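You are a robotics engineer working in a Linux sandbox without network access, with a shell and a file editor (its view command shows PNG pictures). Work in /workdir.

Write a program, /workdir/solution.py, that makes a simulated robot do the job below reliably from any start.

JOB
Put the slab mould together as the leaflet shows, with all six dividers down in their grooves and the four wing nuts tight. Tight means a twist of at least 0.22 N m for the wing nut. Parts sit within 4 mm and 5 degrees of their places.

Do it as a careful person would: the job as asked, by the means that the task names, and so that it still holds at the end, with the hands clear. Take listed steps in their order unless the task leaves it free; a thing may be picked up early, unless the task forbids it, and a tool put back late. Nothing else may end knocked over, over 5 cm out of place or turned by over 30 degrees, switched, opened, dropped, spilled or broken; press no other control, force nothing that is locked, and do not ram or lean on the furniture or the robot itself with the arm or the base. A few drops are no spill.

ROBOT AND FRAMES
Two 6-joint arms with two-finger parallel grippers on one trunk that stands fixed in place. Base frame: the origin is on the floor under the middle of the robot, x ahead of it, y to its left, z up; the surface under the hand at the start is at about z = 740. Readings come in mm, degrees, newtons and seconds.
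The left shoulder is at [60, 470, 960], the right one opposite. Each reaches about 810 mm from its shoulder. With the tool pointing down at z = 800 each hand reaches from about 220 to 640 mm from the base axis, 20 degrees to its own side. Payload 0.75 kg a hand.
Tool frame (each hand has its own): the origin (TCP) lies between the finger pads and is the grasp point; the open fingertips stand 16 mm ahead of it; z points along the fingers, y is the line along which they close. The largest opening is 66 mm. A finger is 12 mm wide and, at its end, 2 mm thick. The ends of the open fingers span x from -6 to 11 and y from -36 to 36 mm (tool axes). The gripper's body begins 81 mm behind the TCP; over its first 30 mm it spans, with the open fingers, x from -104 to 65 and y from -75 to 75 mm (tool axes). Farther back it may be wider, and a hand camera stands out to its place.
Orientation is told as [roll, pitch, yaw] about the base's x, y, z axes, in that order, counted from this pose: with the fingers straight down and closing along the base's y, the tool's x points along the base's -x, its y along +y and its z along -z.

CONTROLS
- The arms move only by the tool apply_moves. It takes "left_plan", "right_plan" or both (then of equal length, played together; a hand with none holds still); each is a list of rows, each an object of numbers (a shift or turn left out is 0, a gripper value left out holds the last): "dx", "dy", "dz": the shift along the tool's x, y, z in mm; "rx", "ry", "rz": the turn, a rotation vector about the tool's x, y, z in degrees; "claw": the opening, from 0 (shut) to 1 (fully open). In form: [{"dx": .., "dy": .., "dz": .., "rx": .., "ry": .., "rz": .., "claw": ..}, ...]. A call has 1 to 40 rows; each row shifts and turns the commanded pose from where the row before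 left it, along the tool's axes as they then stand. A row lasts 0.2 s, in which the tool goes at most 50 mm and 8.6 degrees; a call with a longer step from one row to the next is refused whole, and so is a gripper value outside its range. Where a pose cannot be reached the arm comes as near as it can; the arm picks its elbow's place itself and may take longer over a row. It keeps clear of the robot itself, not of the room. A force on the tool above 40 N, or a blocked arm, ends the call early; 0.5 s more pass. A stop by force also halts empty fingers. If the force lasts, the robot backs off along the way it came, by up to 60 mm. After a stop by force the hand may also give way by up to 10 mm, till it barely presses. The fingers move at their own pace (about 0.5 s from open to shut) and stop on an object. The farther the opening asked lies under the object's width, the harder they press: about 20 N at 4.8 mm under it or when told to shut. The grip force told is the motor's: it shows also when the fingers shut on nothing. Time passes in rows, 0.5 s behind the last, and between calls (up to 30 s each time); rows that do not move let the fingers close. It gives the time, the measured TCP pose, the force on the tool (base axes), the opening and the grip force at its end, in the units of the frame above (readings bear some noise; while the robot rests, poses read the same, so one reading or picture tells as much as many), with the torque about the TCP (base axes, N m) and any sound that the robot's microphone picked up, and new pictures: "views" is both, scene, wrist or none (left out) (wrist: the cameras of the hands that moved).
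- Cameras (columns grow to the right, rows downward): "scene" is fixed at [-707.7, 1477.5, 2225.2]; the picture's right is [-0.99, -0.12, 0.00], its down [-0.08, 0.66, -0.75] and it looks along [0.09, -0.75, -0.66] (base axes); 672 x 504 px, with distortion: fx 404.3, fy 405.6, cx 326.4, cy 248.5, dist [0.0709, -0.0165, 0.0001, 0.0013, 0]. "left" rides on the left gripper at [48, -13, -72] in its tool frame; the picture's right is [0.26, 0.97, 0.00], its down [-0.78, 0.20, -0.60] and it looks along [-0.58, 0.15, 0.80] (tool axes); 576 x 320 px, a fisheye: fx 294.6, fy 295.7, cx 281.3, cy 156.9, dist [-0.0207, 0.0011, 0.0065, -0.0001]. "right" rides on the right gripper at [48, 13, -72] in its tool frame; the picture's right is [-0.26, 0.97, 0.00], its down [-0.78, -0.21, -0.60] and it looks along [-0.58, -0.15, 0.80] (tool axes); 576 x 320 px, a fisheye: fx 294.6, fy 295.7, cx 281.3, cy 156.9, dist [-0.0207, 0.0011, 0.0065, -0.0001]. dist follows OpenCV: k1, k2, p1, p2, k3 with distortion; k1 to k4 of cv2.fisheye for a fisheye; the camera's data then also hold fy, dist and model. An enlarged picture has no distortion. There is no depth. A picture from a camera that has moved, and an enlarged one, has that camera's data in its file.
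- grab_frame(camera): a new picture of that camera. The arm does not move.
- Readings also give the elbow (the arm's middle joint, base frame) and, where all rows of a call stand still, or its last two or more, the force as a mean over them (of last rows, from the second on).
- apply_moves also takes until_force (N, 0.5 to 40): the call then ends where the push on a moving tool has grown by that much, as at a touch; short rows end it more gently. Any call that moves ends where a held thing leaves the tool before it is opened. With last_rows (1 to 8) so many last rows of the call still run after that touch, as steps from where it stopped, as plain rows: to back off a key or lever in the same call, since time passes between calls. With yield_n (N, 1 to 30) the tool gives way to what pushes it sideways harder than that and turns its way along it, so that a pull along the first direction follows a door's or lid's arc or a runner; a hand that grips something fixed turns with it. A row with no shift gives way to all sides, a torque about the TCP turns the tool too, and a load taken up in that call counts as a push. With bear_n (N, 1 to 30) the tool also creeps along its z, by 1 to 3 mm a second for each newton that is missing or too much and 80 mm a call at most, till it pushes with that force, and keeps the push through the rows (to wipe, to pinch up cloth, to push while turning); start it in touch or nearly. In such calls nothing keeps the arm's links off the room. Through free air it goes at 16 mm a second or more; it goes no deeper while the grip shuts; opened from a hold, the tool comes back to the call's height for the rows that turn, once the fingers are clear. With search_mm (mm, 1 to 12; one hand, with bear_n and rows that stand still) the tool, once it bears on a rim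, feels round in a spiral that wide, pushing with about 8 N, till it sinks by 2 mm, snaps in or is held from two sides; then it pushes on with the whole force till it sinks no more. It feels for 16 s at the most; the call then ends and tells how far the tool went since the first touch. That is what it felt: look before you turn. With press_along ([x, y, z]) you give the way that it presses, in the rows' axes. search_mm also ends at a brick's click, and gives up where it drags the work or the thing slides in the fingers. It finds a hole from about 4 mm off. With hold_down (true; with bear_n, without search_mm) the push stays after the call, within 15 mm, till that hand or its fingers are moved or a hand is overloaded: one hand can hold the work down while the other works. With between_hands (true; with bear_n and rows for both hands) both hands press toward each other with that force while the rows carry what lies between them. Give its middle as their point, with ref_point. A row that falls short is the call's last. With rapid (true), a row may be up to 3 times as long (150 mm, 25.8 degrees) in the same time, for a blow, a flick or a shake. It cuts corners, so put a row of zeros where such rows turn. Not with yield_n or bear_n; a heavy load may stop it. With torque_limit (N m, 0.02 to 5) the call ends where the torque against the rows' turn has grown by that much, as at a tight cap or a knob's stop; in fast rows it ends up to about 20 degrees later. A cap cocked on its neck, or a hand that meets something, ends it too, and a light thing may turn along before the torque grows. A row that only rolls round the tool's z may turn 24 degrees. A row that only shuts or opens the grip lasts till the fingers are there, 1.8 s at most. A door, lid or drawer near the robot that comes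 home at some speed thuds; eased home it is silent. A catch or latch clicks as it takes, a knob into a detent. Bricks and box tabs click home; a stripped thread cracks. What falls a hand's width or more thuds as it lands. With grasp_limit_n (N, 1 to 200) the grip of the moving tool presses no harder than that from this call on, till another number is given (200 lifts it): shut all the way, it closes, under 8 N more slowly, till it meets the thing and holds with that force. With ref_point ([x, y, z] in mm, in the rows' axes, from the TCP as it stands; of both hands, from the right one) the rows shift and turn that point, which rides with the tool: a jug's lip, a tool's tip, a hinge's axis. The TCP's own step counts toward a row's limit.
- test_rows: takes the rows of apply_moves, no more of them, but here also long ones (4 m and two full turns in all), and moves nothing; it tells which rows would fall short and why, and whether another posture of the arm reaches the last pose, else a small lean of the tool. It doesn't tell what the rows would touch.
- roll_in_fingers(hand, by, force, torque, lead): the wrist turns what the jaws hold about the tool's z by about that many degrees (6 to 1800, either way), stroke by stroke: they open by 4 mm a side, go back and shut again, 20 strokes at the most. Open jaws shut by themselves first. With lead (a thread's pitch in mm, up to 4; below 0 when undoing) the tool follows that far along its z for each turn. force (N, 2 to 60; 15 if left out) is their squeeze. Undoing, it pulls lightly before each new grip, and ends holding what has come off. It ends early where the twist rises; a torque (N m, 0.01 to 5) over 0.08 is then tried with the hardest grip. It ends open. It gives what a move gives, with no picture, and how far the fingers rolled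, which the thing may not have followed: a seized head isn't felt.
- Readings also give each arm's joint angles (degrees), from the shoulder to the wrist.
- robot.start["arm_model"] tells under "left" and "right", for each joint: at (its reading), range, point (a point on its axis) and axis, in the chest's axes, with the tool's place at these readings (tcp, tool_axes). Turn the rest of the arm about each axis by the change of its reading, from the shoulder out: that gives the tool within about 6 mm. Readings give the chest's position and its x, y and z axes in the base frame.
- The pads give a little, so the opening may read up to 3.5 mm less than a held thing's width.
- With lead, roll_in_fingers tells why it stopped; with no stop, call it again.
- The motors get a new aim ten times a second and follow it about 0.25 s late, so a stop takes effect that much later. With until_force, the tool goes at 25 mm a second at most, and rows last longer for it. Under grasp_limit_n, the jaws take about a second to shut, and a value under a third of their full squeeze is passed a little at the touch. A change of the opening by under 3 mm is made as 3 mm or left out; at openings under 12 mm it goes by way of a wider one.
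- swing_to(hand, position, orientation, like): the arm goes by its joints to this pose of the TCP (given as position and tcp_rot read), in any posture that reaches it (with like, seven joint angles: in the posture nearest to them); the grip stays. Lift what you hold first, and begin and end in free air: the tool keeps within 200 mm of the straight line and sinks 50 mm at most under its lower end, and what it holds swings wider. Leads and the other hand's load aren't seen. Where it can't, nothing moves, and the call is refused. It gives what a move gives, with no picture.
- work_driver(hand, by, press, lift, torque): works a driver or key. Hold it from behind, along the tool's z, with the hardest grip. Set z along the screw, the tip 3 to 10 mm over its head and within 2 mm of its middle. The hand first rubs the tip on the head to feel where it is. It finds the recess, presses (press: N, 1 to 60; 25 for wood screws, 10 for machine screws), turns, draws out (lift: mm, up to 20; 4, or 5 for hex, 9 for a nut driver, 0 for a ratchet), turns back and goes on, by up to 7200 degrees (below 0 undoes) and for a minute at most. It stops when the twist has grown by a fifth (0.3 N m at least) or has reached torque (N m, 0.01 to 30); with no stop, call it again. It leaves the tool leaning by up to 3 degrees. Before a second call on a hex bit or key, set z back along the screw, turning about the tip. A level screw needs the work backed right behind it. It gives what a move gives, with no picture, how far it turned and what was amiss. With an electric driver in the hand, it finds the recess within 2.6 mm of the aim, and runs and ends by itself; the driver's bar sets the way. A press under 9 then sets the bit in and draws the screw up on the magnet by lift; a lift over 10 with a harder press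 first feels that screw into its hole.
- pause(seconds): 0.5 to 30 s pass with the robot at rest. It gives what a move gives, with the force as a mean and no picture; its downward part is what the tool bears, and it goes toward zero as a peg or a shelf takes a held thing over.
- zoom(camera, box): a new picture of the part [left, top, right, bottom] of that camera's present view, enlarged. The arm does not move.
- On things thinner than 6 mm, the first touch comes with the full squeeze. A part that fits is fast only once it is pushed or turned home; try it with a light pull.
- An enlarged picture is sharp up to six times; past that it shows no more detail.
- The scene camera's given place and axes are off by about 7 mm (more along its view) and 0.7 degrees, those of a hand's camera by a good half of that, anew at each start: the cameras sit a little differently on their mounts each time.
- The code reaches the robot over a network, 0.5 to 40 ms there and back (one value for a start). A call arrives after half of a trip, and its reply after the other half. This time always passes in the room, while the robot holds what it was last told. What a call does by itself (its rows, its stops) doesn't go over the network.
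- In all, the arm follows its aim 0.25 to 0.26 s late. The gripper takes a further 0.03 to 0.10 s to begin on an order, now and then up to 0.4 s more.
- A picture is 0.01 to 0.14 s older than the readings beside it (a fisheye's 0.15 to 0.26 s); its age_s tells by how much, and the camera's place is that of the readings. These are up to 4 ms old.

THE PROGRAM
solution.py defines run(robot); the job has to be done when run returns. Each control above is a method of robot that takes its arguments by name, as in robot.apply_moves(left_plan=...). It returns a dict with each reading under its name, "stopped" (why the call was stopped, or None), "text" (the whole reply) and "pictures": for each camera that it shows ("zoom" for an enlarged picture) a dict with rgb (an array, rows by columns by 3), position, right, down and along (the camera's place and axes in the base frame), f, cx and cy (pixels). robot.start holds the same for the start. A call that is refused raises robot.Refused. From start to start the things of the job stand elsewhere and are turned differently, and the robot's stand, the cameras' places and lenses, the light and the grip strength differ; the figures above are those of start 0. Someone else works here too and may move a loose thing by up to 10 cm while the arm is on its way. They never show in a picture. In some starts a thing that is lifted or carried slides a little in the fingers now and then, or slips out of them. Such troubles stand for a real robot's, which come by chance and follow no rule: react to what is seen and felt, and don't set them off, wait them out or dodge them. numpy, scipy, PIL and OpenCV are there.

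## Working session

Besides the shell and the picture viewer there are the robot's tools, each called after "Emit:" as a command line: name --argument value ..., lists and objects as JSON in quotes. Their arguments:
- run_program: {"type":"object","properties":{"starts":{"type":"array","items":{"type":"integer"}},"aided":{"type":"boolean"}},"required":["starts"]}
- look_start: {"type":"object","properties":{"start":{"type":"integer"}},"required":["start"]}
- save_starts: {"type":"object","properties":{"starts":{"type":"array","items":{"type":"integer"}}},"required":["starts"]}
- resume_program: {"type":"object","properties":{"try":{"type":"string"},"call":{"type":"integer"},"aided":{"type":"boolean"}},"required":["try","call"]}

Start 0 reads:
time_s: 0.0
left_position: [284.6, 49.5, 1037.6]
left_tcp_rot: [1.2, 0.6, -0.2]
left_ft_force: [-0.1, -0.5, -0.3]
left_wrist_torque: [0.02, 0.0, -0.03]
left_finger_gap: 66.0
left_grasp_force: 0.0
left_joint angles: [61.9, 25.6, 0.0, 58.1, 0.0, 97.7, 61.6]
left_elbow: [146.0, 308.0, 1205.1]
right_position: [358.6, -214.4, 1064.7]
right_tcp_rot: [-0.7, 0.9, 0.3]
right_ft_force: [0.2, -1.0, -0.3]
right_wrist_torque: [0.03, 0.02, -0.01]
right_finger_gap: 66.0
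right_grasp_force: 0.1
right_joint angles: [40.5, 7.3, 0.0, 79.9, 0.0, 93.9, 40.2]
right_elbow: [133.9, -407.0, 1250.2]
chest position: [-0.1, -0.0, 960.1]
chest axes: [[1.0, 0.0004, 0.0], [-0.0004, 1.0, 0.0], [0.0, 0.0, 1.0]]
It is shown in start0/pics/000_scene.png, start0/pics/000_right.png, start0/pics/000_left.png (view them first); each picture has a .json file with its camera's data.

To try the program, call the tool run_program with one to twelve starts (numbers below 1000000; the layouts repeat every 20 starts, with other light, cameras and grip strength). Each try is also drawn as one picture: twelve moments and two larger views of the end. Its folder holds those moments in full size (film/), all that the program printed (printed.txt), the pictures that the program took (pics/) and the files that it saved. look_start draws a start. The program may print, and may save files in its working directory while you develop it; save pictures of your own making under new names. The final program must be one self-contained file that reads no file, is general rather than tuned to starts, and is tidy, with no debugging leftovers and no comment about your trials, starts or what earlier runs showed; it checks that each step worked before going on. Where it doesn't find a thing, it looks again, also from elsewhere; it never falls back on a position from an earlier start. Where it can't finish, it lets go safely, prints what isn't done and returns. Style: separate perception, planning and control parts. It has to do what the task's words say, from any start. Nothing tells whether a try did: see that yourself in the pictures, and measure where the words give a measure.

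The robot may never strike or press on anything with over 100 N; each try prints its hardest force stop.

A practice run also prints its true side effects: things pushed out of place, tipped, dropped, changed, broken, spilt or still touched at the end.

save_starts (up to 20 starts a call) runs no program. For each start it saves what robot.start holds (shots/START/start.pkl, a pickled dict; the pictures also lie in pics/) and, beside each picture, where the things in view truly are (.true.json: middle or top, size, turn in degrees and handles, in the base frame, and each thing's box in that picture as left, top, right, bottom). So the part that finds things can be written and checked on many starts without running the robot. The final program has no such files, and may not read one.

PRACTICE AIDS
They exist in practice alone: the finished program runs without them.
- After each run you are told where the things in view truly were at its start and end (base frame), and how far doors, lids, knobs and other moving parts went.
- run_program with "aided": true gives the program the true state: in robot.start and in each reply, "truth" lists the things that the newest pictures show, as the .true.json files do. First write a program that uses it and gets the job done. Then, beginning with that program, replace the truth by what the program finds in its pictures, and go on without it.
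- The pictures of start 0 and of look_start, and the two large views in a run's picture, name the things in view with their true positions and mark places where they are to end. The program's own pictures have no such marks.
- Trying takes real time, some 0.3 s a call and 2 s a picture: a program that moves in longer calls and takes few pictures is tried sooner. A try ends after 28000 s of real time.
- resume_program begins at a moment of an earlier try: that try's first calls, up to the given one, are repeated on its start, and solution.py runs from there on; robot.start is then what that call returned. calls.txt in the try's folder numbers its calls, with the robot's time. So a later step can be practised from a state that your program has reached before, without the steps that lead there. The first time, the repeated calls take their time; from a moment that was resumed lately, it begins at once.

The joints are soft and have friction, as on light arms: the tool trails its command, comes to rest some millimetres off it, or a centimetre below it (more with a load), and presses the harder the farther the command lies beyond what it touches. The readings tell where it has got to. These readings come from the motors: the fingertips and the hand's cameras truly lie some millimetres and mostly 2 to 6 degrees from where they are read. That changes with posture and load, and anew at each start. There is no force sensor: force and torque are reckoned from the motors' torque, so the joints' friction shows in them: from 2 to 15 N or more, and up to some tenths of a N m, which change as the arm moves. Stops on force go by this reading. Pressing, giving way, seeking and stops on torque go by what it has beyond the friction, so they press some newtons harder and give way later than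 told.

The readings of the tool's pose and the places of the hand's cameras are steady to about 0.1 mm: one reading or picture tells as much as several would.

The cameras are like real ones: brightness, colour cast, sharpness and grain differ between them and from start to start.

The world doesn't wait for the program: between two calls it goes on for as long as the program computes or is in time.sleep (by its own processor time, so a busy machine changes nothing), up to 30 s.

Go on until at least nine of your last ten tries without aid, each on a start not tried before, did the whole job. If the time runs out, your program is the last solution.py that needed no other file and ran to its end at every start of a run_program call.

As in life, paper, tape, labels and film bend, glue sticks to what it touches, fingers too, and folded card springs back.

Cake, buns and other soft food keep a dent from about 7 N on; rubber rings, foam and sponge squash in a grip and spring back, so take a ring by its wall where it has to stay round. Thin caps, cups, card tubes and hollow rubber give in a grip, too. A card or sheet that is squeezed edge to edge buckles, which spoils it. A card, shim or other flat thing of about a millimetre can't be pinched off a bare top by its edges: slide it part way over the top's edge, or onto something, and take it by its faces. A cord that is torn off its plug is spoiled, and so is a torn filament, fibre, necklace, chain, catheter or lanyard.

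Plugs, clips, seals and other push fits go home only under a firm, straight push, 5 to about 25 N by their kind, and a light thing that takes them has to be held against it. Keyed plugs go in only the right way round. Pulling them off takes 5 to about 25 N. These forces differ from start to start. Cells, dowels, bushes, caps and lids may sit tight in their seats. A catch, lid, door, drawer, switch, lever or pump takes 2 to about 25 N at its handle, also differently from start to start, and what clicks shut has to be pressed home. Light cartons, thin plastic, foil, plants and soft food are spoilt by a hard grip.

```bash
cd /workdir; ls -laR . | head -50; cat start0/pics/*.json; nproc; free -g; python3 -c "import cv2, scipy, numpy; print(cv2.__version__, scipy.__version__, numpy.__version__)"; pip list 2>/dev/null
```

```text
.:
total 16
drwxr-xr-x  4 agent agent 4096 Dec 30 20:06 .
drwxr-xr-x 22 root  root  4096 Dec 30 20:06 ..
drwxr-xr-x  2 agent agent 4096 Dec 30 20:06 pics
drwxr-xr-x  3 agent agent 4096 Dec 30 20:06 start0

./pics:
total 8
drwxr-xr-x 2 agent agent 4096 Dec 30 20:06 .
drwxr-xr-x 4 agent agent 4096 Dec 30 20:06 ..

./start0:
total 12
drwxr-xr-x 3 agent agent 4096 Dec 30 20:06 .
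drwxr-xr-x 4 agent agent 4096 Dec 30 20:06 ..
drwxr-xr-x 2 agent agent 4096 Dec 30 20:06 pics

./start0/pics:
total 1092
drwxr-xr-x 2 agent agent   4096 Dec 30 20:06 .
drwxr-xr-x 3 agent agent   4096 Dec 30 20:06 ..
-rw-r--r-- 1 agent agent    271 Jan  1  1970 000_left.json
-rw-r--r-- 1 agent agent 279640 Jan  1  1970 000_left.png
-rw-r--r-- 1 agent agent    276 Jan  1  1970 000_right.json
-rw-r--r-- 1 agent agent 266654 Jan  1  1970 000_right.png
-rw-r--r-- 1 agent agent    277 Jan  1  1970 000_scene.json
-rw-r--r-- 1 agent agent 541493 Jan  1  1970 000_scene.png
{"position": [237.1, 34.8, 1110.7], "right": [-0.2517, 0.9675, 0.0243], "down": [0.7833, 0.1889, 0.5922], "along": [0.5684, 0.168, -0.8054], "f": 294.6, "cx": 281.3, "cy": 156.9, "fy": 295.7, "dist": [-0.0207, 0.0011, 0.0065, -0.0001], "model": "fisheye", "age_s": 0.204}{"position": [312.2, -200.7, 1138.3], "right": [0.2511, 0.9678, -0.0159], "down": [0.7858, -0.1942, 0.5872], "along": [0.5653, -0.1599, -0.8093], "f": 294.6, "cx": 281.3, "cy": 156.9, "fy": 295.7, "dist": [-0.0207, 0.0011, 0.0065, -0.0001], "model": "fisheye", "age_s": 0.201}{"position": [-707.7, 1477.5, 2225.2], "right": [-0.9933, -0.1155, 0.0], "down": [-0.0761, 0.6551, -0.7517], "along": [0.0868, -0.7467, -0.6595], "f": 404.3, "cx": 326.4, "cy": 248.5, "fy": 405.6, "dist": [0.0709, -0.0165, 0.0001, 0.0013, 0], "model": "radial", "age_s": 0.057}2
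               total        used        free      shared  buff/cache   available
Mem:               3           0           3           0           0           3
Swap:              0           0           0
4.12.0 1.16.1 2.3.5
```

View /workdir/start0/pics/000_scene.png

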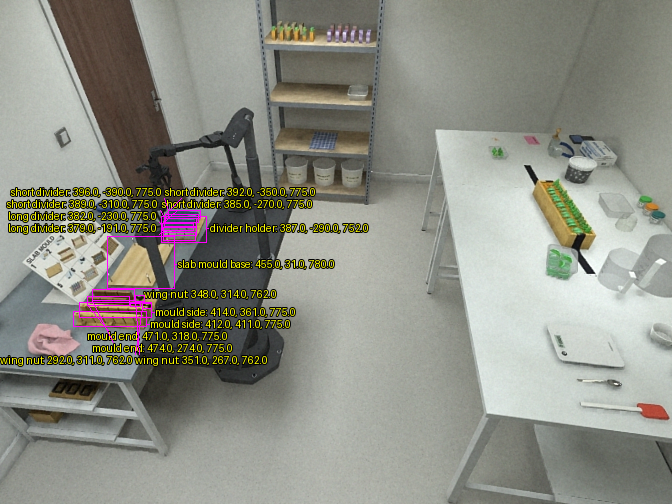

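View /workdir/start0/pics/000_right.png

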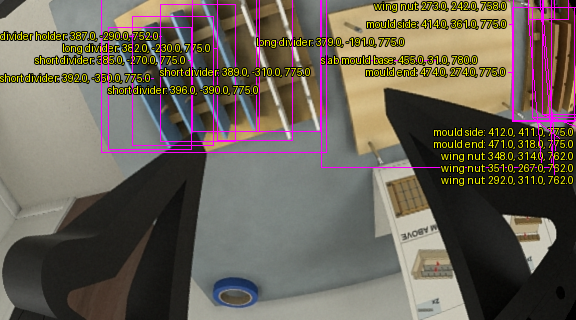

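View /workdir/start0/pics/000_left.png

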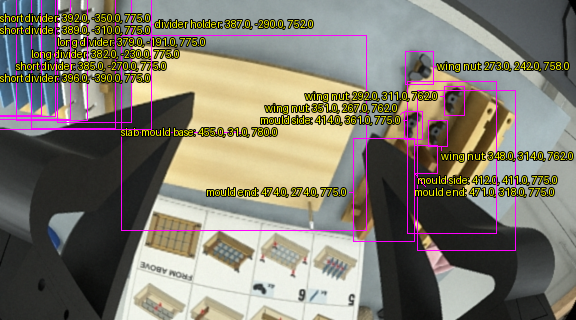

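Emit:
save_starts --starts '[0,1,2,3,4,5,6,7,8,9,10,11,12,13,14,15,16,17,18,19]'

```text
shots/0: start.pkl, pics/000_scene.true.json, pics/000_right.true.json, pics/000_left.true.json
shots/1: start.pkl, pics/000_scene.true.json, pics/000_right.true.json, pics/000_left.true.json
shots/2: start.pkl, pics/000_scene.true.json, pics/000_right.true.json, pics/000_left.true.json
shots/3: start.pkl, pics/000_scene.true.json, pics/000_right.true.json, pics/000_left.true.json
shots/4: start.pkl, pics/000_scene.true.json, pics/000_right.true.json, pics/000_left.true.json
shots/5: start.pkl, pics/000_scene.true.json, pics/000_right.true.json, pics/000_left.true.json
shots/6: start.pkl, pics/000_scene.true.json, pics/000_right.true.json, pics/000_left.true.json
shots/7: start.pkl, pics/000_scene.true.json, pics/000_right.true.json, pics/000_left.true.json
shots/8: start.pkl, pics/000_scene.true.json, pics/000_right.true.json, pics/000_left.true.json
shots/9: start.pkl, pics/000_scene.true.json, pics/000_right.true.json, pics/000_left.true.json
shots/10: start.pkl, pics/000_scene.true.json, pics/000_right.true.json, pics/000_left.true.json
shots/11: start.pkl, pics/000_scene.true.json, pics/000_right.true.json, pics/000_left.true.json
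shots/12: start.pkl, pics/000_scene.true.json, pics/000_right.true.json, pics/000_left.true.json
shots/13: start.pkl, pics/000_scene.true.json, pics/000_right.true.json, pics/000_left.true.json
shots/14: start.pkl, pics/000_scene.true.json, pics/000_right.true.json, pics/000_left.true.json
shots/15: start.pkl, pics/000_scene.true.json, pics/000_right.true.json, pics/000_left.true.json
shots/16: start.pkl, pics/000_scene.true.json, pics/000_right.true.json, pics/000_left.true.json
shots/17: start.pkl, pics/000_scene.true.json, pics/000_right.true.json, pics/000_left.true.json
shots/18: start.pkl, pics/000_scene.true.json, pics/000_right.true.json, pics/000_left.true.json
shots/19: start.pkl, pics/000_scene.true.json, pics/000_right.true.json, pics/000_left.true.json
```

Emit:
look_start --start 1

```text
time_s: 0.0
left_position: [383.1, 165.5, 968.8]
left_tcp_rot: [0.9, 0.9, -0.2]
left_ft_force: [0.0, -0.7, 0.4]
left_wrist_torque: [0.01, -0.03, 0.0]
left_finger_gap: 66.0
left_grasp_force: 0.0
left_joint angles: [43.3, 19.0, 0.0, 81.8, 0.0, 80.6, 43.1]
left_elbow: [172.0, 364.0, 1223.9]
right_position: [400.4, -227.5, 1012.8]
right_tcp_rot: [-0.7, 1.2, 0.1]
right_ft_force: [-0.4, 0.5, -0.5]
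right_wrist_torque: [0.0, 0.0, 0.05]
right_finger_gap: 66.0
right_grasp_force: 0.0
right_joint angles: [35.4, 12.7, 0.0, 82.5, 0.1, 86.2, 35.2]
right_elbow: [160.9, -397.9, 1240.1]
chest position: [0.1, 0.1, 960.0]
chest axes: [[1.0, 0.0, 0.0], [0.0, 1.0, 0.0], [0.0, 0.0, 1.0]]
pictures: runs/002_start1/pics/000_scene.png, runs/002_start1/pics/000_right.png, runs/002_start1/pics/000_left.png
```

```bash
cd /workdir; ls; ls shots/0 shots/0/pics; cat shots/0/pics/000_scene.true.json; echo; cat shots/0/pics/000_left.true.json; python3 -c "
import pickle
s=pickle.load(open('shots/0/start.pkl','rb'))
for k,v in s.items():
    if k=='pictures':
        for c,p in v.items(): print(c,{a:(b if a!='rgb' else b.shape) for a,b in p.items()})
    else: print(k,':',v)
"
```

```text
pics
runs
shots
start0
shots/0:
pics
start.pkl

shots/0/pics:
000_left.json
000_left.png
000_left.true.json
000_right.json
000_right.png
000_right.true.json
000_scene.json
000_scene.png
000_scene.true.json
{"time_s": 0.0, "things": [{"name": "slab mould base", "centre": [455.0, 31.0, 780.0], "size": [320.0, 226.0, 80.0], "yaw": -86.0, "tilt": 0, "foot_top_z": [740.0, 820.0], "box": [107, 236, 174, 288]}, {"name": "mould side", "centre": [412.0, 411.0, 775.0], "size": [304.0, 20.0, 50.0], "yaw": 3.0, "tilt": 0, "foot_top_z": [750.0, 800.0], "box": [73, 311, 146, 326]}, {"name": "mould end", "centre": [471.0, 318.0, 775.0], "size": [179.0, 12.0, 50.0], "yaw": 3.0, "tilt": 0, "foot_top_z": [750.0, 800.0], "box": [87, 296, 129, 305]}, {"name": "long divider", "centre": [379.0, -191.0, 775.0], "size": [235.0, 4.0, 50.0], "yaw": 5.0, "tilt": 0, "foot_top_z": [750.0, 800.0], "box": [163, 232, 195, 240]}, {"name": "mould side", "centre": [414.0, 361.0, 775.0], "size": [304.0, 20.0, 50.0], "yaw": 3.0, "tilt": 0, "foot_top_z":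 [750.0, 800.0], "box": [79, 302, 151, 317]}, {"name": "mould end", "centre": [474.0, 274.0, 775.0], "size": [179.0, 12.0, 50.0], "yaw": 3.0, "tilt": 0, "foot_top_z": [750.0, 800.0], "box": [92, 289, 134, 300]}, {"name": "long divider", "centre": [382.0, -230.0, 775.0], "size": [235.0, 4.0, 50.0], "yaw": 5.0, "tilt": 0, "foot_top_z": [750.0, 800.0], "box": [163, 227, 196, 235]}, {"name": "short divider", "centre": [385.0, -270.0, 775.0], "size": [179.0, 4.0, 50.0], "yaw": 5.0, "tilt": 0, "foot_top_z": [750.0, 800.0], "box": [162, 223, 193, 230]}, {"name": "short divider", "centre": [389.0, -310.0, 775.0], "size": [179.0, 4.0, 50.0], "yaw": 5.0, "tilt": 0, "foot_top_z": [750.0, 800.0], "box": [164, 218, 196, 226]}, {"name": "short divider", "centre": [392.0, -350.0, 775.0], "size": [179.0, 4.0, 50.0], "yaw": 5.0, "tilt": 0, "foot_top_z": [750.0, 800.0], "box": [165, 214, 198, 222]}, {"name": "short divider", "centre": [396.0, -390.0, 775.0], "size": [179.0, 4.0, 50.0], "yaw": 5.0, "tilt": 0, "foot_top_z": [750.0, 800.0], "box": [168, 210, 200, 218]}, {"name": "wing nut", "centre": [348.0, 314.0, 762.0], "size": [40.0, 17.0, 24.0], "yaw": 3.0, "tilt": 0, "foot_top_z": [750.0, 774.0], "box": [130, 303, 140, 306]}, {"name": "wing nut", "centre": [351.0, 267.0, 762.0], "size": [40.0, 17.0, 24.0], "yaw": 3.0, "tilt": 0, "foot_top_z": [750.0, 774.0], "box": [135, 295, 144, 301]}, {"name": "wing nut", "centre": [292.0, 311.0, 762.0], "size": [40.0, 17.0, 24.0], "yaw": 3.0, "tilt": 0, "foot_top_z": [750.0, 774.0], "box": [142, 303, 151, 308]}, {"name": "wing nut", "centre": [273.0, 242.0, 758.0], "size": [40.0, 17.0, 24.0], "yaw": -9.0, "tilt": 90, "foot_top_z": [750.0, 767.0]}, {"name": "divider holder", "centre": [387.0, -290.0, 752.0], "size": [236.0, 245.0, 24.0], "yaw": -85.0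, "tilt": 0, "foot_top_z": [740.0, 764.0], "box": [161, 216, 206, 242]}]}
{"time_s": 0.0, "things": [{"name": "slab mould base", "centre": [455.0, 31.0, 780.0], "size": [320.0, 226.0, 80.0], "yaw": -86.0, "tilt": 0, "foot_top_z": [740.0, 820.0], "box": [121, 35, 366, 230]}, {"name": "mould side", "centre": [412.0, 411.0, 775.0], "size": [304.0, 20.0, 50.0], "yaw": 3.0, "tilt": 0, "foot_top_z": [750.0, 800.0], "box": [417, 90, 515, 250]}, {"name": "mould end", "centre": [471.0, 318.0, 775.0], "size": [179.0, 12.0, 50.0], "yaw": 3.0, "tilt": 0, "foot_top_z": [750.0, 800.0], "box": [414, 145, 437, 173]}, {"name": "long divider", "centre": [379.0, -191.0, 775.0], "size": [235.0, 4.0, 50.0], "yaw": 5.0, "tilt": 0, "foot_top_z": [750.0, 800.0], "box": [57, -39, 131, 122]}, {"name": "mould side", "centre": [414.0, 361.0, 775.0], "size": [304.0, 20.0, 50.0], "yaw": 3.0, "tilt": 0, "foot_top_z": [750.0, 800.0], "box": [407, 81, 496, 233]}, {"name": "mould end", "centre": [474.0, 274.0, 775.0], "size": [179.0, 12.0, 50.0], "yaw": 3.0, "tilt": 0, "foot_top_z": [750.0, 800.0], "box": [353, 138, 414, 241]}, {"name": "long divider", "centre": [382.0, -230.0, 775.0], "size": [235.0, 4.0, 50.0], "yaw": 5.0, "tilt": 0, "foot_top_z": [750.0, 800.0], "box": [31, -42, 115, 128]}, {"name": "short divider", "centre": [385.0, -270.0, 775.0], "size": [179.0, 4.0, 50.0], "yaw": 5.0, "tilt": 0, "foot_top_z": [750.0, 800.0], "box": [16, -19, 87, 120]}, {"name": "short divider", "centre": [389.0, -310.0, 775.0], "size": [179.0, 4.0, 50.0], "yaw": 5.0, "tilt": 0, "foot_top_z": [750.0, 800.0], "box": [-2, -21, 70, 119]}, {"name": "short divider", "centre": [392.0, -350.0, 775.0], "size": [179.0, 4.0, 50.0], "yaw": 5.0, "tilt": 0, "foot_top_z": [750.0, 800.0], "box": [-18, -22, 55, 116]}, {"name": "short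 divider", "centre": [396.0, -390.0, 775.0], "size": [179.0, 4.0, 50.0], "yaw": 5.0, "tilt": 0, "foot_top_z": [750.0, 800.0], "box": [-33, -22, 41, 115]}, {"name": "wing nut", "centre": [348.0, 314.0, 762.0], "size": [40.0, 17.0, 24.0], "yaw": 3.0, "tilt": 0, "foot_top_z": [750.0, 774.0], "box": [428, 120, 447, 146]}, {"name": "wing nut", "centre": [351.0, 267.0, 762.0], "size": [40.0, 17.0, 24.0], "yaw": 3.0, "tilt": 0, "foot_top_z": [750.0, 774.0], "box": [404, 111, 422, 139]}, {"name": "wing nut", "centre": [292.0, 311.0, 762.0], "size": [40.0, 17.0, 24.0], "yaw": 3.0, "tilt": 0, "foot_top_z": [750.0, 774.0], "box": [444, 86, 464, 115]}, {"name": "wing nut", "centre": [273.0, 242.0, 758.0], "size": [40.0, 17.0, 24.0], "yaw": -9.0, "tilt": 90, "foot_top_z": [750.0, 767.0], "box": [405, 51, 433, 84]}, {"name": "divider holder", "centre": [387.0, -290.0, 752.0], "size": [236.0, 245.0, 24.0], "yaw": -85.0, "tilt": 0, "foot_top_z": [740.0, 764.0], "box": [-25, -77, 151, 129]}]}stopped : None
text : time_s: 0.0
left_position: [284.6, 49.5, 1037.6]
left_tcp_rot: [1.2, 0.6, -0.2]
left_ft_force: [-0.1, -0.5, -0.3]
left_wrist_torque: [0.02, 0.0, -0.03]
left_finger_gap: 66.0
left_grasp_force: 0.0
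left_joint angles: [61.9, 25.6, 0.0, 58.1, 0.0, 97.7, 61.6]
left_elbow: [146.0, 308.0, 1205.1]
right_position: [358.6, -214.4, 1064.7]
right_tcp_rot: [-0.7, 0.9, 0.3]
right_ft_force: [0.2, -1.0, -0.3]
right_wrist_torque: [0.03, 0.02, -0.01]
right_finger_gap: 66.0
right_grasp_force: 0.1
right_joint angles: [40.5, 7.3, 0.0, 79.9, 0.0, 93.9, 40.2]
right_elbow: [133.9, -407.0, 1250.2]
chest position: [-0.1, -0.0, 960.1]
chest axes: [[1.0, 0.0004, 0.0], [-0.0004, 1.0, 0.0], [0.0, 0.0, 1.0]]
time_s : 0.0
left_position : [284.6, 49.5, 1037.6]
left_tcp_rot : [1.2, 0.6, -0.2]
left_ft_force : [-0.1, -0.5, -0.3]
left_wrist_torque : [0.02, 0.0, -0.03]
left_finger_gap : 66.0
left_grasp_force : 0.0
left_joint angles : [61.9, 25.6, 0.0, 58.1, 0.0, 97.7, 61.6]
left_elbow : [146.0, 308.0, 1205.1]
right_position : [358.6, -214.4, 1064.7]
right_tcp_rot : [-0.7, 0.9, 0.3]
right_ft_force : [0.2, -1.0, -0.3]
right_wrist_torque : [0.03, 0.02, -0.01]
right_finger_gap : 66.0
right_grasp_force : 0.1
right_joint angles : [40.5, 7.3, 0.0, 79.9, 0.0, 93.9, 40.2]
right_elbow : [133.9, -407.0, 1250.2]
chest position : [-0.1, -0.0, 960.1]
chest axes : [[1.0, 0.0004, 0.0], [-0.0004, 1.0, 0.0], [0.0, 0.0, 1.0]]
scene {'position': array([-707.7, 1477.5, 2225.2]), 'right': array([-0.9933, -0.1155,  0.    ]), 'down': array([-0.0761,  0.6551, -0.7517]), 'along': array([ 0.0868, -0.7467, -0.6595]), 'f': 404.3, 'cx': 326.4, 'cy': 248.5, 'fy': 405.6, 'dist': array([ 0.0709, -0.0165,  0.0001,  0.0013,  0.    ]), 'model': 'radial', 'age_s': 0.057, 'rgb': (504, 672, 3)}
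right {'position': array([ 312.2, -200.7, 1138.3]), 'right': array([ 0.2511,  0.9678, -0.0159]), 'down': array([ 0.7858, -0.1942,  0.5872]), 'along': array([ 0.5653, -0.1599, -0.8093]), 'f': 294.6, 'cx': 281.3, 'cy': 156.9, 'fy': 295.7, 'dist': array([-0.0207,  0.0011,  0.0065, -0.0001]), 'model': 'fisheye', 'age_s': 0.201, 'rgb': (320, 576, 3)}
left {'position': array([ 237.1,   34.8, 1110.7]), 'right': array([-0.2517,  0.9675,  0.0243]), 'down': array([0.7833, 0.1889, 0.5922]), 'along': array([ 0.5684,  0.168 , -0.8054]), 'f': 294.6, 'cx': 281.3, 'cy': 156.9, 'fy': 295.7, 'dist': array([-0.0207,  0.0011,  0.0065, -0.0001]), 'model': 'fisheye', 'age_s': 0.204, 'rgb': (320, 576, 3)}
arm_model : {'left': {'at': [61.88, 25.63, 0.0, 58.12, 0.0, 97.67, 61.59], 'range': [[-175.0, 175.0], [-104.0, 70.0], [0.0, 0.0], [2.0, 178.0], [-175.0, 175.0], [-105.0, 126.0], [-175.0, 175.0]], 'point': [[60.0, 470.0, -48.0], [60.0, 470.0, 0.0], [60.0, 470.0, 0.0], [146.5, 308.2, 244.7], [240.2, 132.9, 266.5], [287.0, 45.2, 277.4], [285.8, 47.5, 172.7]], 'axis': [[0.0, 0.0, -1.0], [0.882, 0.4713, 0.0], [0.0, 0.0, 0.0], [0.882, 0.4713, 0.0], [-0.4685, 0.8767, -0.1089], [0.882, 0.4713, 0.0], [0.0117, -0.0218, 0.9997]], 'slides': [False, False, False, False, False, False, False], 'tcp': [284.8, 49.5, 77.7], 'tool_axes': [[-0.9999, 0.0043, 0.011], [0.0045, 0.9998, 0.0217], [-0.0109, 0.0218, -0.9997]]}, 'right': {'at': [40.55, 7.32, 0.0, 79.9, 0.02, 93.94, 40.24], 'range': [[-175.0, 175.0], [-104.0, 70.0], [0.0, 0.0], [2.0, 178.0], [-175.0, 175.0], [-105.0, 126.0], [-175.0, 175.0]], 'point': [[60.0, -470.0, -48.1], [60.0, -470.0, 0.0], [60.0, -470.0, 0.0], [133.9, -406.8, 290.0], [285.7, -276.9, 299.7], [361.6, -212.0, 304.5], [360.0, -213.3, 199.8]], 'axis': [[0.0, 0.0, 1.0], [-0.65, 0.7599, 0.0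], [0.0, 0.0, 0.0], [-0.65, 0.7599, 0.0], [0.759, 0.6493, 0.0485], [-0.6501, 0.7599, 0.0003], [-0.0156, -0.013, -0.9998]], 'slides': [False, False, False, False, False, False, False], 'tcp': [358.6, -214.6, 104.8], 'tool_axes': [[-0.9999, -0.0045, 0.0149], [-0.0047, 0.9999, -0.0129], [-0.0148, -0.013, -0.9998]]}}
```

View /workdir/runs/002_start1/pics/000_scene.png

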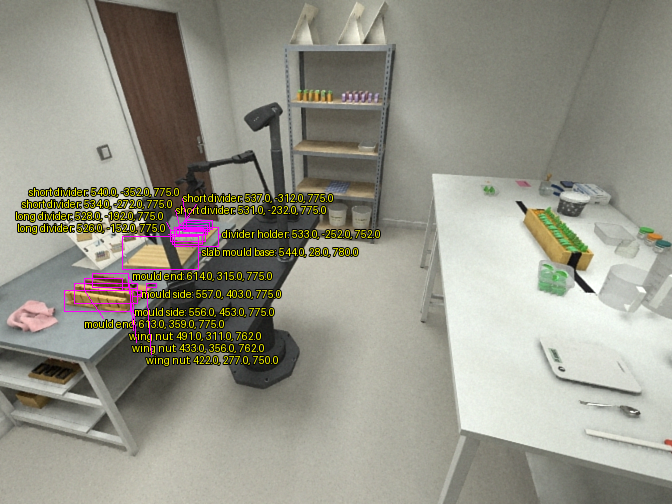

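View /workdir/runs/002_start1/pics/000_left.png

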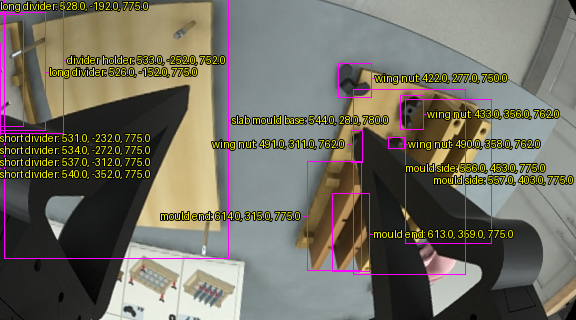

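```bash
cd /workdir; python3 -c "
import json,pickle
for s in range(20):
    th={}
    for c in ['scene','left','right']:
        for t in json.load(open(f'shots/{s}/pics/000_{c}.true.json'))['things']:
            th[(t['name'],tuple(t['centre']))]=t
    st=pickle.load(open(f'shots/{s}/start.pkl','rb'))
    print('== start',s, st['left_position'], st['right_position'], st['pictures']['scene']['position'], st['chest position'])
    for k in sorted(th):
        t=th[k]
        if 'divider' in t['name'] and 'holder' not in t['name'] and s>3: continue
        print('   ',t['name'],t['centre'],t['yaw'],t['tilt'], {a:b for a,b in t.items() if a not in ('name','centre','yaw','tilt','box','size','foot_top_z')} or '', t['size'] if s<2 or 'base' in t['name'] else '')
"
```

```text
== start 0 [284.6, 49.5, 1037.6] [358.6, -214.4, 1064.7] [-707.7 1477.5 2225.2] [-0.1, -0.0, 960.1]
    divider holder [387.0, -290.0, 752.0] -85.0 0  [236.0, 245.0, 24.0]
    long divider [379.0, -191.0, 775.0] 5.0 0  [235.0, 4.0, 50.0]
    long divider [382.0, -230.0, 775.0] 5.0 0  [235.0, 4.0, 50.0]
    mould end [471.0, 318.0, 775.0] 3.0 0  [179.0, 12.0, 50.0]
    mould end [474.0, 274.0, 775.0] 3.0 0  [179.0, 12.0, 50.0]
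    mould side [412.0, 411.0, 775.0] 3.0 0  [304.0, 20.0, 50.0]
    mould side [414.0, 361.0, 775.0] 3.0 0  [304.0, 20.0, 50.0]
    short divider [385.0, -270.0, 775.0] 5.0 0  [179.0, 4.0, 50.0]
    short divider [389.0, -310.0, 775.0] 5.0 0  [179.0, 4.0, 50.0]
    short divider [392.0, -350.0, 775.0] 5.0 0  [179.0, 4.0, 50.0]
    short divider [396.0, -390.0, 775.0] 5.0 0  [179.0, 4.0, 50.0]
    slab mould base [455.0, 31.0, 780.0] -86.0 0  [320.0, 226.0, 80.0]
    wing nut [273.0, 242.0, 758.0] -9.0 90  [40.0, 17.0, 24.0]
    wing nut [292.0, 311.0, 762.0] 3.0 0  [40.0, 17.0, 24.0]
    wing nut [348.0, 314.0, 762.0] 3.0 0  [40.0, 17.0, 24.0]
    wing nut [351.0, 267.0, 762.0] 3.0 0  [40.0, 17.0, 24.0]
== start 1 [383.1, 165.5, 968.8] [400.4, -227.5, 1012.8] [-764.2 1359.2 1777.5] [0.1, 0.1, 960.0]
    divider holder [533.0, -252.0, 752.0] -86.0 0  [236.0, 245.0, 24.0]
    long divider [526.0, -152.0, 775.0] 4.0 0  [235.0, 4.0, 50.0]
    long divider [528.0, -192.0, 775.0] 4.0 0  [235.0, 4.0, 50.0]
    mould end [613.0, 359.0, 775.0] 1.0 0  [179.0, 12.0, 50.0]
    mould end [614.0, 315.0, 775.0] 1.0 0  [179.0, 12.0, 50.0]
    mould side [556.0, 453.0, 775.0] 1.0 0  [304.0, 20.0, 50.0]
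    mould side [557.0, 403.0, 775.0] 1.0 0  [304.0, 20.0, 50.0]
    short divider [531.0, -232.0, 775.0] 4.0 0  [179.0, 4.0, 50.0]
    short divider [534.0, -272.0, 775.0] 4.0 0  [179.0, 4.0, 50.0]
    short divider [537.0, -312.0, 775.0] 4.0 0  [179.0, 4.0, 50.0]
    short divider [540.0, -352.0, 775.0] 4.0 0  [179.0, 4.0, 50.0]
    slab mould base [544.0, 28.0, 780.0] 9.0 0  [320.0, 226.0, 80.0]
    wing nut [422.0, 277.0, 750.0] -118.0 80  [40.0, 17.0, 24.0]
    wing nut [433.0, 356.0, 762.0] 1.0 0  [40.0, 17.0, 24.0]
    wing nut [490.0, 358.0, 762.0] 1.0 0  [40.0, 17.0, 24.0]
    wing nut [491.0, 311.0, 762.0] 1.0 0  [40.0, 17.0, 24.0]
== start 2 [397.0, 126.3, 967.4] [312.5, -164.6, 1068.5] [-427.7 1159.9 2118.2] [0.0, -0.1, 960.0]
    long divider [435.0, -150.0, 775.0] 8.0 0  
    long divider [440.0, -190.0, 775.0] 8.0 0  
    mould end [502.0, 305.0, 775.0] -12.0 0  
    mould end [510.0, 348.0, 775.0] -12.0 0  
    mould side [466.0, 404.0, 775.0] -12.0 0  
    mould side [476.0, 453.0, 775.0] -12.0 0  
    short divider [446.0, -230.0, 775.0] 8.0 0  
    short divider [451.0, -269.0, 775.0] 8.0 0  
    short divider [456.0, -309.0, 775.0] 8.0 0  
    short divider [462.0, -349.0, 775.0] 8.0 0  
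    slab mould base [491.0, 84.0, 780.0] -90.0 0  [320.0, 226.0, 80.0]
    wall holder [462.0, 385.0, 752.0] -102.0 0  
    wing nut [311.0, 311.0, 750.0] 98.0 83  
    wing nut [320.0, 378.0, 758.0] -83.0 90  
    wing nut [381.0, 329.0, 762.0] -12.0 0  
    wing nut [390.0, 375.0, 762.0] -12.0 0  
== start 3 [376.4, 180.9, 1003.0] [336.3, -105.3, 1046.0] [-963.2 1669.9 2052.1] [-0.1, -0.1, 960.2]
    divider holder [406.0, -198.0, 752.0] -93.0 0  
    long divider [410.0, -138.0, 775.0] -3.0 0  
    long divider [412.0, -98.0, 775.0] -3.0 0  
    mould end [457.0, 343.0, 775.0] -5.0 0  
    mould end [461.0, 387.0, 775.0] -5.0 0  
    mould side [410.0, 437.0, 775.0] -5.0 0  
    mould side [414.0, 487.0, 775.0] -5.0 0  
    short divider [400.0, -298.0, 775.0] -3.0 0  
    short divider [403.0, -258.0, 775.0] -3.0 0  
    short divider [405.0, -218.0, 775.0] -3.0 0  
    short divider [407.0, -178.0, 775.0] -3.0 0  
    slab mould base [465.0, 113.0, 780.0] -91.0 0  [320.0, 226.0, 80.0]
    wing nut [269.0, 325.0, 750.0] 87.0 89  
    wing nut [282.0, 403.0, 762.0] -5.0 0  
    wing nut [328.0, 345.0, 758.0] -105.0 90  
    wing nut [338.0, 399.0, 762.0] -5.0 0  
== start 4 [260.1, 128.6, 1098.8] [345.2, -66.4, 966.9] [-1225.4  1563.2  2116.6] [0.2, -0.0, 959.9]
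    divider holder [510.0, -152.0, 752.0] -91.0 0  
    mould end [545.0, 407.0, 775.0] -11.0 0  
    mould end [553.0, 450.0, 775.0] -11.0 0  
    mould side [508.0, 506.0, 775.0] -11.0 0  
    mould side [518.0, 555.0, 775.0] -11.0 0  
    slab mould base [543.0, 158.0, 780.0] -89.0 0  [320.0, 226.0, 80.0]
    wing nut [360.0, 466.0, 758.0] -122.0 90  
    wing nut [416.0, 478.0, 758.0] 139.0 90  
    wing nut [424.0, 430.0, 762.0] -11.0 0  
    wing nut [516.0, 380.0, 751.0] 174.0 75  
== start 5 [333.6, 252.9, 1086.2] [273.3, -93.0, 1068.7] [-1289.3  1466.6  2153.2] [-0.1, -0.0, 960.0]
    divider holder [527.0, -142.0, 752.0] -82.0 0  
    mould end [550.0, 474.0, 775.0] 9.0 0  
    mould end [557.0, 431.0, 775.0] 9.0 0  
    mould side [480.0, 560.0, 775.0] 9.0 0  
    mould side [488.0, 511.0, 775.0] 9.0 0  
    slab mould base [537.0, 194.0, 780.0] -92.0 0  [320.0, 226.0, 80.0]
    wing nut [361.0, 446.0, 758.0] -14.0 90  
    wing nut [379.0, 401.0, 762.0] 9.0 0  
    wing nut [428.0, 456.0, 762.0] 9.0 0  
    wing nut [436.0, 410.0, 762.0] 9.0 0  
== start 6 [353.9, 222.1, 1029.2] [338.6, -98.0, 1010.4] [-305.5  978.5 2292.4] [0.0, -0.2, 960.0]
    divider holder [433.0, -195.0, 752.0] -101.0 0  
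    mould end [465.0, 363.0, 775.0] -1.0 0  
    mould end [466.0, 407.0, 775.0] -1.0 0  
    mould side [412.0, 454.0, 775.0] -1.0 0  
    mould side [413.0, 504.0, 775.0] -1.0 0  
    slab mould base [433.0, 139.0, 780.0] -88.0 0  [320.0, 226.0, 80.0]
    wing nut [280.0, 345.0, 758.0] 170.0 90  
    wing nut [286.0, 413.0, 762.0] -1.0 0  
    wing nut [342.0, 365.0, 762.0] -1.0 0  
    wing nut [343.0, 412.0, 762.0] -1.0 0  
== start 7 [343.7, 81.3, 966.9] [408.3, -224.7, 1010.9] [-1045.8  1445.8  2142. ] [0.1, 0.2, 959.9]
    divider holder [475.0, -291.0, 752.0] -98.0 0  
    mould end [578.0, 302.0, 775.0] 1.0 0  
    mould end [579.0, 258.0, 775.0] 1.0 0  
    mould side [522.0, 397.0, 775.0] 1.0 0  
    mould side [523.0, 347.0, 775.0] 1.0 0  
    slab mould base [521.0, 41.0, 780.0] -92.0 0  [320.0, 226.0, 80.0]
    wing nut [359.0, 229.0, 750.0] 6.0 88  
    wing nut [398.0, 302.0, 762.0] 1.0 0  
    wing nut [455.0, 302.0, 762.0] 1.0 0  
    wing nut [456.0, 255.0, 762.0] 1.0 0  
== start 8 [324.7, 140.7, 1042.3] [319.4, -150.5, 1006.8] [-1303.8 -1526.9  2182.2] [0.0, 0.0, 960.0]
    divider holder [456.0, -251.0, 752.0] -92.0 0  
    mould end [515.0, 300.0, 775.0] 0.0 0  
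    mould end [515.0, 344.0, 775.0] 0.0 0  
    mould side [460.0, 390.0, 775.0] 0.0 0  
    mould side [460.0, 440.0, 775.0] 0.0 0  
    slab mould base [465.0, 55.0, 780.0] -93.0 0  [320.0, 226.0, 80.0]
    wing nut [295.0, 356.0, 750.0] -7.0 92  
    wing nut [341.0, 266.0, 751.0] 178.0 77  
    wing nut [357.0, 342.0, 758.0] 105.0 90  
    wing nut [392.0, 299.0, 762.0] 0.0 0  
== start 9 [278.1, 78.4, 1056.5] [367.2, -197.8, 1033.5] [-722.2 1379.8 1800.4] [-0.1, 0.1, 960.0]
    divider holder [472.0, -252.0, 752.0] -90.0 0  
    mould end [484.0, 326.0, 775.0] 0.0 0  
    mould end [484.0, 370.0, 775.0] 0.0 0  
    mould side [429.0, 416.0, 775.0] 0.0 0  
    mould side [429.0, 466.0, 775.0] 0.0 0  
    slab mould base [473.0, 72.0, 780.0] -83.0 0  [320.0, 226.0, 80.0]
    wing nut [304.0, 325.0, 762.0] 0.0 0  
    wing nut [304.0, 372.0, 762.0] 0.0 0  
    wing nut [361.0, 325.0, 762.0] 0.0 0  
    wing nut [361.0, 372.0, 762.0] 0.0 0  
== start 10 [338.8, 100.5, 1034.5] [319.2, -151.3, 1017.7] [-913.9 1691.8 1909.8] [0.0, -0.1, 960.1]
    divider holder [491.0, -239.0, 752.0] -96.0 0  
    mould end [496.0, 358.0, 775.0] 6.0 0  
    mould end [501.0, 314.0, 775.0] 6.0 0  
    mould side [432.0, 447.0, 775.0] 6.0 0  
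    mould side [437.0, 398.0, 775.0] 6.0 0  
    slab mould base [503.0, 84.0, 780.0] -92.0 0  [320.0, 226.0, 80.0]
    wing nut [317.0, 341.0, 762.0] 6.0 0  
    wing nut [322.0, 294.0, 762.0] 6.0 0  
    wing nut [374.0, 347.0, 762.0] 6.0 0  
    wing nut [375.0, 288.0, 758.0] 125.0 90  
== start 11 [374.1, 305.3, 1021.1] [349.3, -33.9, 965.8] [-1429.   -641.9  2189.2] [0.1, -0.1, 959.9]
    divider holder [464.0, -95.0, 752.0] -89.0 0  
    mould end [515.0, 450.0, 775.0] 0.0 0  
    mould end [515.0, 494.0, 775.0] 0.0 0  
    mould side [460.0, 540.0, 775.0] 0.0 0  
    mould side [460.0, 590.0, 775.0] 0.0 0  
    slab mould base [476.0, 212.0, 780.0] -88.0 0  [320.0, 226.0, 80.0]
    wing nut [308.0, 474.0, 758.0] 88.0 90  
    wing nut [342.0, 415.0, 749.0] 148.0 83  
    wing nut [392.0, 449.0, 762.0] 0.0 0  
    wing nut [392.0, 496.0, 762.0] 0.0 0  
== start 12 [302.9, 183.1, 1089.7] [337.5, -99.7, 1006.1] [-999.8 1603.8 2103. ] [0.0, 0.2, 960.0]
    divider holder [485.0, -190.0, 752.0] -87.0 0  
    mould end [512.0, 346.0, 775.0] -4.0 0  
    mould end [515.0, 390.0, 775.0] -4.0 0  
    mould side [463.0, 440.0, 775.0] -4.0 0  
    mould side [467.0, 490.0, 775.0] -4.0 0  
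    slab mould base [489.0, 130.0, 780.0] -85.0 0  [320.0, 226.0, 80.0]
    wing nut [312.0, 326.0, 749.0] 149.0 83  
    wing nut [337.0, 397.0, 758.0] 176.0 90  
    wing nut [392.0, 401.0, 762.0] -4.0 0  
    wing nut [463.0, 524.0, 751.0] -3.0 76  
== start 13 [338.5, 101.6, 1007.7] [301.6, -184.7, 1087.1] [-505.5 1025.6 2193.8] [-0.1, -0.1, 960.1]
    divider holder [420.0, -290.0, 752.0] -101.0 0  
    mould end [501.0, 272.0, 775.0] -7.0 0  
    mould end [506.0, 316.0, 775.0] -7.0 0  
    mould side [457.0, 368.0, 775.0] -7.0 0  
    mould side [463.0, 418.0, 775.0] -7.0 0  
    slab mould base [506.0, 34.0, 780.0] -86.0 0  [320.0, 226.0, 80.0]
    wing nut [280.0, 267.0, 749.0] 54.0 84  
    wing nut [328.0, 340.0, 762.0] -7.0 0  
    wing nut [379.0, 286.0, 762.0] -7.0 0  
    wing nut [384.0, 333.0, 762.0] -7.0 0  
== start 14 [340.7, 91.4, 994.8] [318.7, -153.3, 1060.6] [-757.1 1121.9 2098.9] [0.0, 0.0, 959.9]
    divider holder [455.0, -245.0, 752.0] -90.0 0  
    mould end [486.0, 309.0, 775.0] -4.0 0  
    mould end [489.0, 353.0, 775.0] -4.0 0  
    mould side [437.0, 402.0, 775.0] -4.0 0  
    mould side [441.0, 452.0, 775.0] -4.0 0  
    slab mould base [476.0, 55.0, 780.0] -87.0 0  [320.0, 226.0, 80.0]
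    wing nut [314.0, 308.0, 758.0] -60.0 90  
    wing nut [363.0, 316.0, 762.0] -4.0 0  
    wing nut [366.0, 363.0, 762.0] -4.0 0  
    wing nut [460.0, 256.0, 748.0] 9.0 90  
== start 15 [342.9, 84.7, 1029.3] [313.3, -163.5, 1079.9] [-507.8 1088.2 2191.5] [0.1, 0.0, 960.0]
    divider holder [478.0, -248.0, 752.0] -96.0 0  
    mould end [554.0, 318.0, 775.0] -7.0 0  
    mould end [559.0, 362.0, 775.0] -7.0 0  
    mould side [510.0, 414.0, 775.0] -7.0 0  
    mould side [516.0, 464.0, 775.0] -7.0 0  
    slab mould base [524.0, 61.0, 780.0] 91.0 0  [320.0, 226.0, 80.0]
    wing nut [375.0, 339.0, 762.0] -7.0 0  
    wing nut [380.0, 386.0, 762.0] -7.0 0  
    wing nut [431.0, 332.0, 762.0] -7.0 0  
    wing nut [437.0, 379.0, 762.0] -7.0 0  
== start 16 [339.0, 100.3, 1040.0] [367.8, -197.7, 1021.8] [-394.1 1139.2 2151.2] [-0.1, 0.0, 960.0]
    divider holder [436.0, -252.0, 752.0] -83.0 0  
    mould end [509.0, 373.0, 775.0] 3.0 0  
    mould end [511.0, 329.0, 775.0] 3.0 0  
    mould side [449.0, 466.0, 775.0] 3.0 0  
    mould side [452.0, 416.0, 775.0] 3.0 0  
    slab mould base [473.0, 64.0, 780.0] 88.0 0  [320.0, 226.0, 80.0]
    wing nut [301.0, 319.0, 758.0] -92.0 90  
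    wing nut [329.0, 365.0, 762.0] 3.0 0  
    wing nut [358.0, 303.0, 758.0] -56.0 90  
    wing nut [386.0, 368.0, 762.0] 3.0 0  
== start 17 [325.4, 137.3, 1006.3] [365.3, -202.0, 1031.1] [-414.9 1059.3 2232.9] [-0.2, -0.1, 960.0]
    divider holder [455.0, -245.0, 752.0] -90.0 0  
    mould end [513.0, 372.0, 775.0] 4.0 0  
    mould end [516.0, 328.0, 775.0] 4.0 0  
    mould side [451.0, 464.0, 775.0] 4.0 0  
    mould side [455.0, 414.0, 775.0] 4.0 0  
    slab mould base [483.0, 61.0, 780.0] -96.0 0  [320.0, 226.0, 80.0]
    wing nut [312.0, 303.0, 758.0] 51.0 90  
    wing nut [333.0, 362.0, 762.0] 4.0 0  
    wing nut [390.0, 366.0, 762.0] 4.0 0  
    wing nut [393.0, 319.0, 762.0] 4.0 0  
== start 18 [340.5, 91.3, 967.3] [296.9, -192.6, 1091.1] [ -856.4 -1759.2  2098.1] [-0.1, -0.2, 959.9]
    divider holder [523.0, -287.0, 752.0] -88.0 0  
    mould end [553.0, 323.0, 775.0] 10.0 0  
    mould end [561.0, 280.0, 775.0] 10.0 0  
    mould side [482.0, 407.0, 775.0] 10.0 0  
    mould side [491.0, 358.0, 775.0] 10.0 0  
    slab mould base [552.0, 31.0, 780.0] -94.0 0  [320.0, 226.0, 80.0]
    wall holder [494.0, 338.0, 752.0] -80.0 0  
    wing nut [365.0, 228.0, 758.0] -125.0 90  
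    wing nut [376.0, 292.0, 762.0] 10.0 0  
    wing nut [440.0, 256.0, 762.0] 10.0 0  
== start 19 [339.0, 99.7, 989.9] [436.4, -304.1, 995.7] [-1257.2  -988.8  2216.1] [0.0, 0.0, 960.0]
    divider holder [481.0, -304.0, 752.0] -92.0 0  
    mould end [502.0, 280.0, 775.0] 0.0 0  
    mould end [502.0, 324.0, 775.0] 0.0 0  
    mould side [448.0, 371.0, 775.0] 0.0 0  
    mould side [448.0, 421.0, 775.0] 0.0 0  
    slab mould base [494.0, 18.0, 780.0] -97.0 0  [320.0, 226.0, 80.0]
    wing nut [322.0, 280.0, 762.0] 0.0 0  
    wing nut [322.0, 327.0, 762.0] 0.0 0  
    wing nut [379.0, 280.0, 762.0] 0.0 0  
    wing nut [379.0, 327.0, 762.0] 0.0 0  
```

```bash
mkdir -p /workdir/dev && cd /workdir && cat > dev/base0.py <<'EOF'
import numpy as np, cv2, pickle, json, time
from scipy.spatial.transform import Rotation as Rot
R0=np.diag([-1.,1,-1])
def rpy2R(r): return Rot.from_euler('xyz',r,degrees=True).as_matrix()@R0
def R2rpy(R): return Rot.from_matrix(R@R0).as_euler('xyz',degrees=True)
class Bot:
    def __init__(s,robot):
        s.r=robot; s.last=robot.start
        s.cmd={h:s.pose(h) for h in ('left','right')}
        s.log=[]
    def pose(s,h): return np.array(s.last[h+'_position'],float), rpy2R(s.last[h+'_tcp_rot'])
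    def rows(s,h,p,R,step=40,ang=7,n=None):
        p0,Ra=s.cmd[h]
        rv=Rot.from_matrix(Ra.T@R).as_rotvec(degrees=True)
        if n is None: n=int(max(1,np.ceil(np.linalg.norm(p-p0)/step),np.ceil(np.linalg.norm(rv)/ang)))
        out=[];Rc=Ra
        for i in range(n):
            d=Rc.T@(p-p0)/n
            out.append(dict(dx=float(d[0]),dy=float(d[1]),dz=float(d[2]),rx=float(rv[0]/n),ry=float(rv[1]/n),rz=float(rv[2]/n)))
            Rc=Rc@Rot.from_rotvec(rv/n,degrees=True).as_matrix()
        return out
    def move(s,h,p,R,claw=None,step=40,ang=7,extra=0,**kw):
        p=np.array(p,float)
        rows=s.rows(h,p,R,step,ang)+[dict(dx=0.) for _ in range(extra)]
        if claw is not None: rows[0]['claw']=claw
        s.last=s.r.apply_moves(**{h+'_plan':rows},**kw)
        s.cmd[h]=(p,R)
        q,Q=s.pose(h)
        print(h,'cmd',p.round(1),R2rpy(R).round(1),'got',q,s.last[h+'_tcp_rot'],'F',s.last[h+'_ft_force'],'gap',s.last[h+'_finger_gap'],'stop',s.last['stopped'],'t',s.last['time_s'])
        return s.last
    def rec(s,tag,rep):
        s.log.append((tag,{k:v for k,v in s.last.items() if k!='pictures'},rep))
    def save(s): pickle.dump(s.log,open('log.pkl','wb'))
EOF
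cat dev/base0.py > solution.py; cat >> solution.py <<'EOF'
def run(robot):
    b=Bot(robot)
    print(robot.start.keys())
    print(robot.start.get('truth'))
    r=b.move('left',[430,40,1000],rpy2R([0,0,0]),views='wrist'); b.rec('a',r); print(r['text'])
    r=robot.zoom(camera='left',box=[130,100,430,320]); b.rec('z',r); print(r['text']); print({k:v for k,v in r['pictures']['zoom'].items() if k!='rgb'}, r['pictures']['zoom']['rgb'].shape)
    r=b.move('left',[480,40,960],rpy2R([0,-25,0]),views='wrist'); b.rec('a',r)
    r=robot.zoom(camera='left',box=[130,0,430,200]); b.rec('z',r)
    r=b.move('left',[420,40,1000],rpy2R([0,30,0]),views='wrist'); b.rec('a',r)
    r=b.move('left',[400,330,1000],rpy2R([0,30,0]),views='wrist'); b.rec('a',r)
    r=b.move('left',[300,300,900],rpy2R([0,20,0]),views='wrist'); b.rec('a',r)
    r=robot.zoom(camera='left',box=[180,0,400,200]); b.rec('z',r)
    r=b.move('left',[400,250,900],rpy2R([0,0,60]),views='wrist'); b.rec('a',r)
    r=b.move('right',[380,-290,1000],rpy2R([0,30,0]),views='wrist'); b.rec('a',r)
    r=b.move('right',[380,-160,900],rpy2R([0,0,-60]),views='wrist'); b.rec('a',r)
    r=robot.zoom(camera='scene',box=[20,180,240,345]); b.rec('z',r)
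    b.save()
EOF
```

```text
(no output)
```

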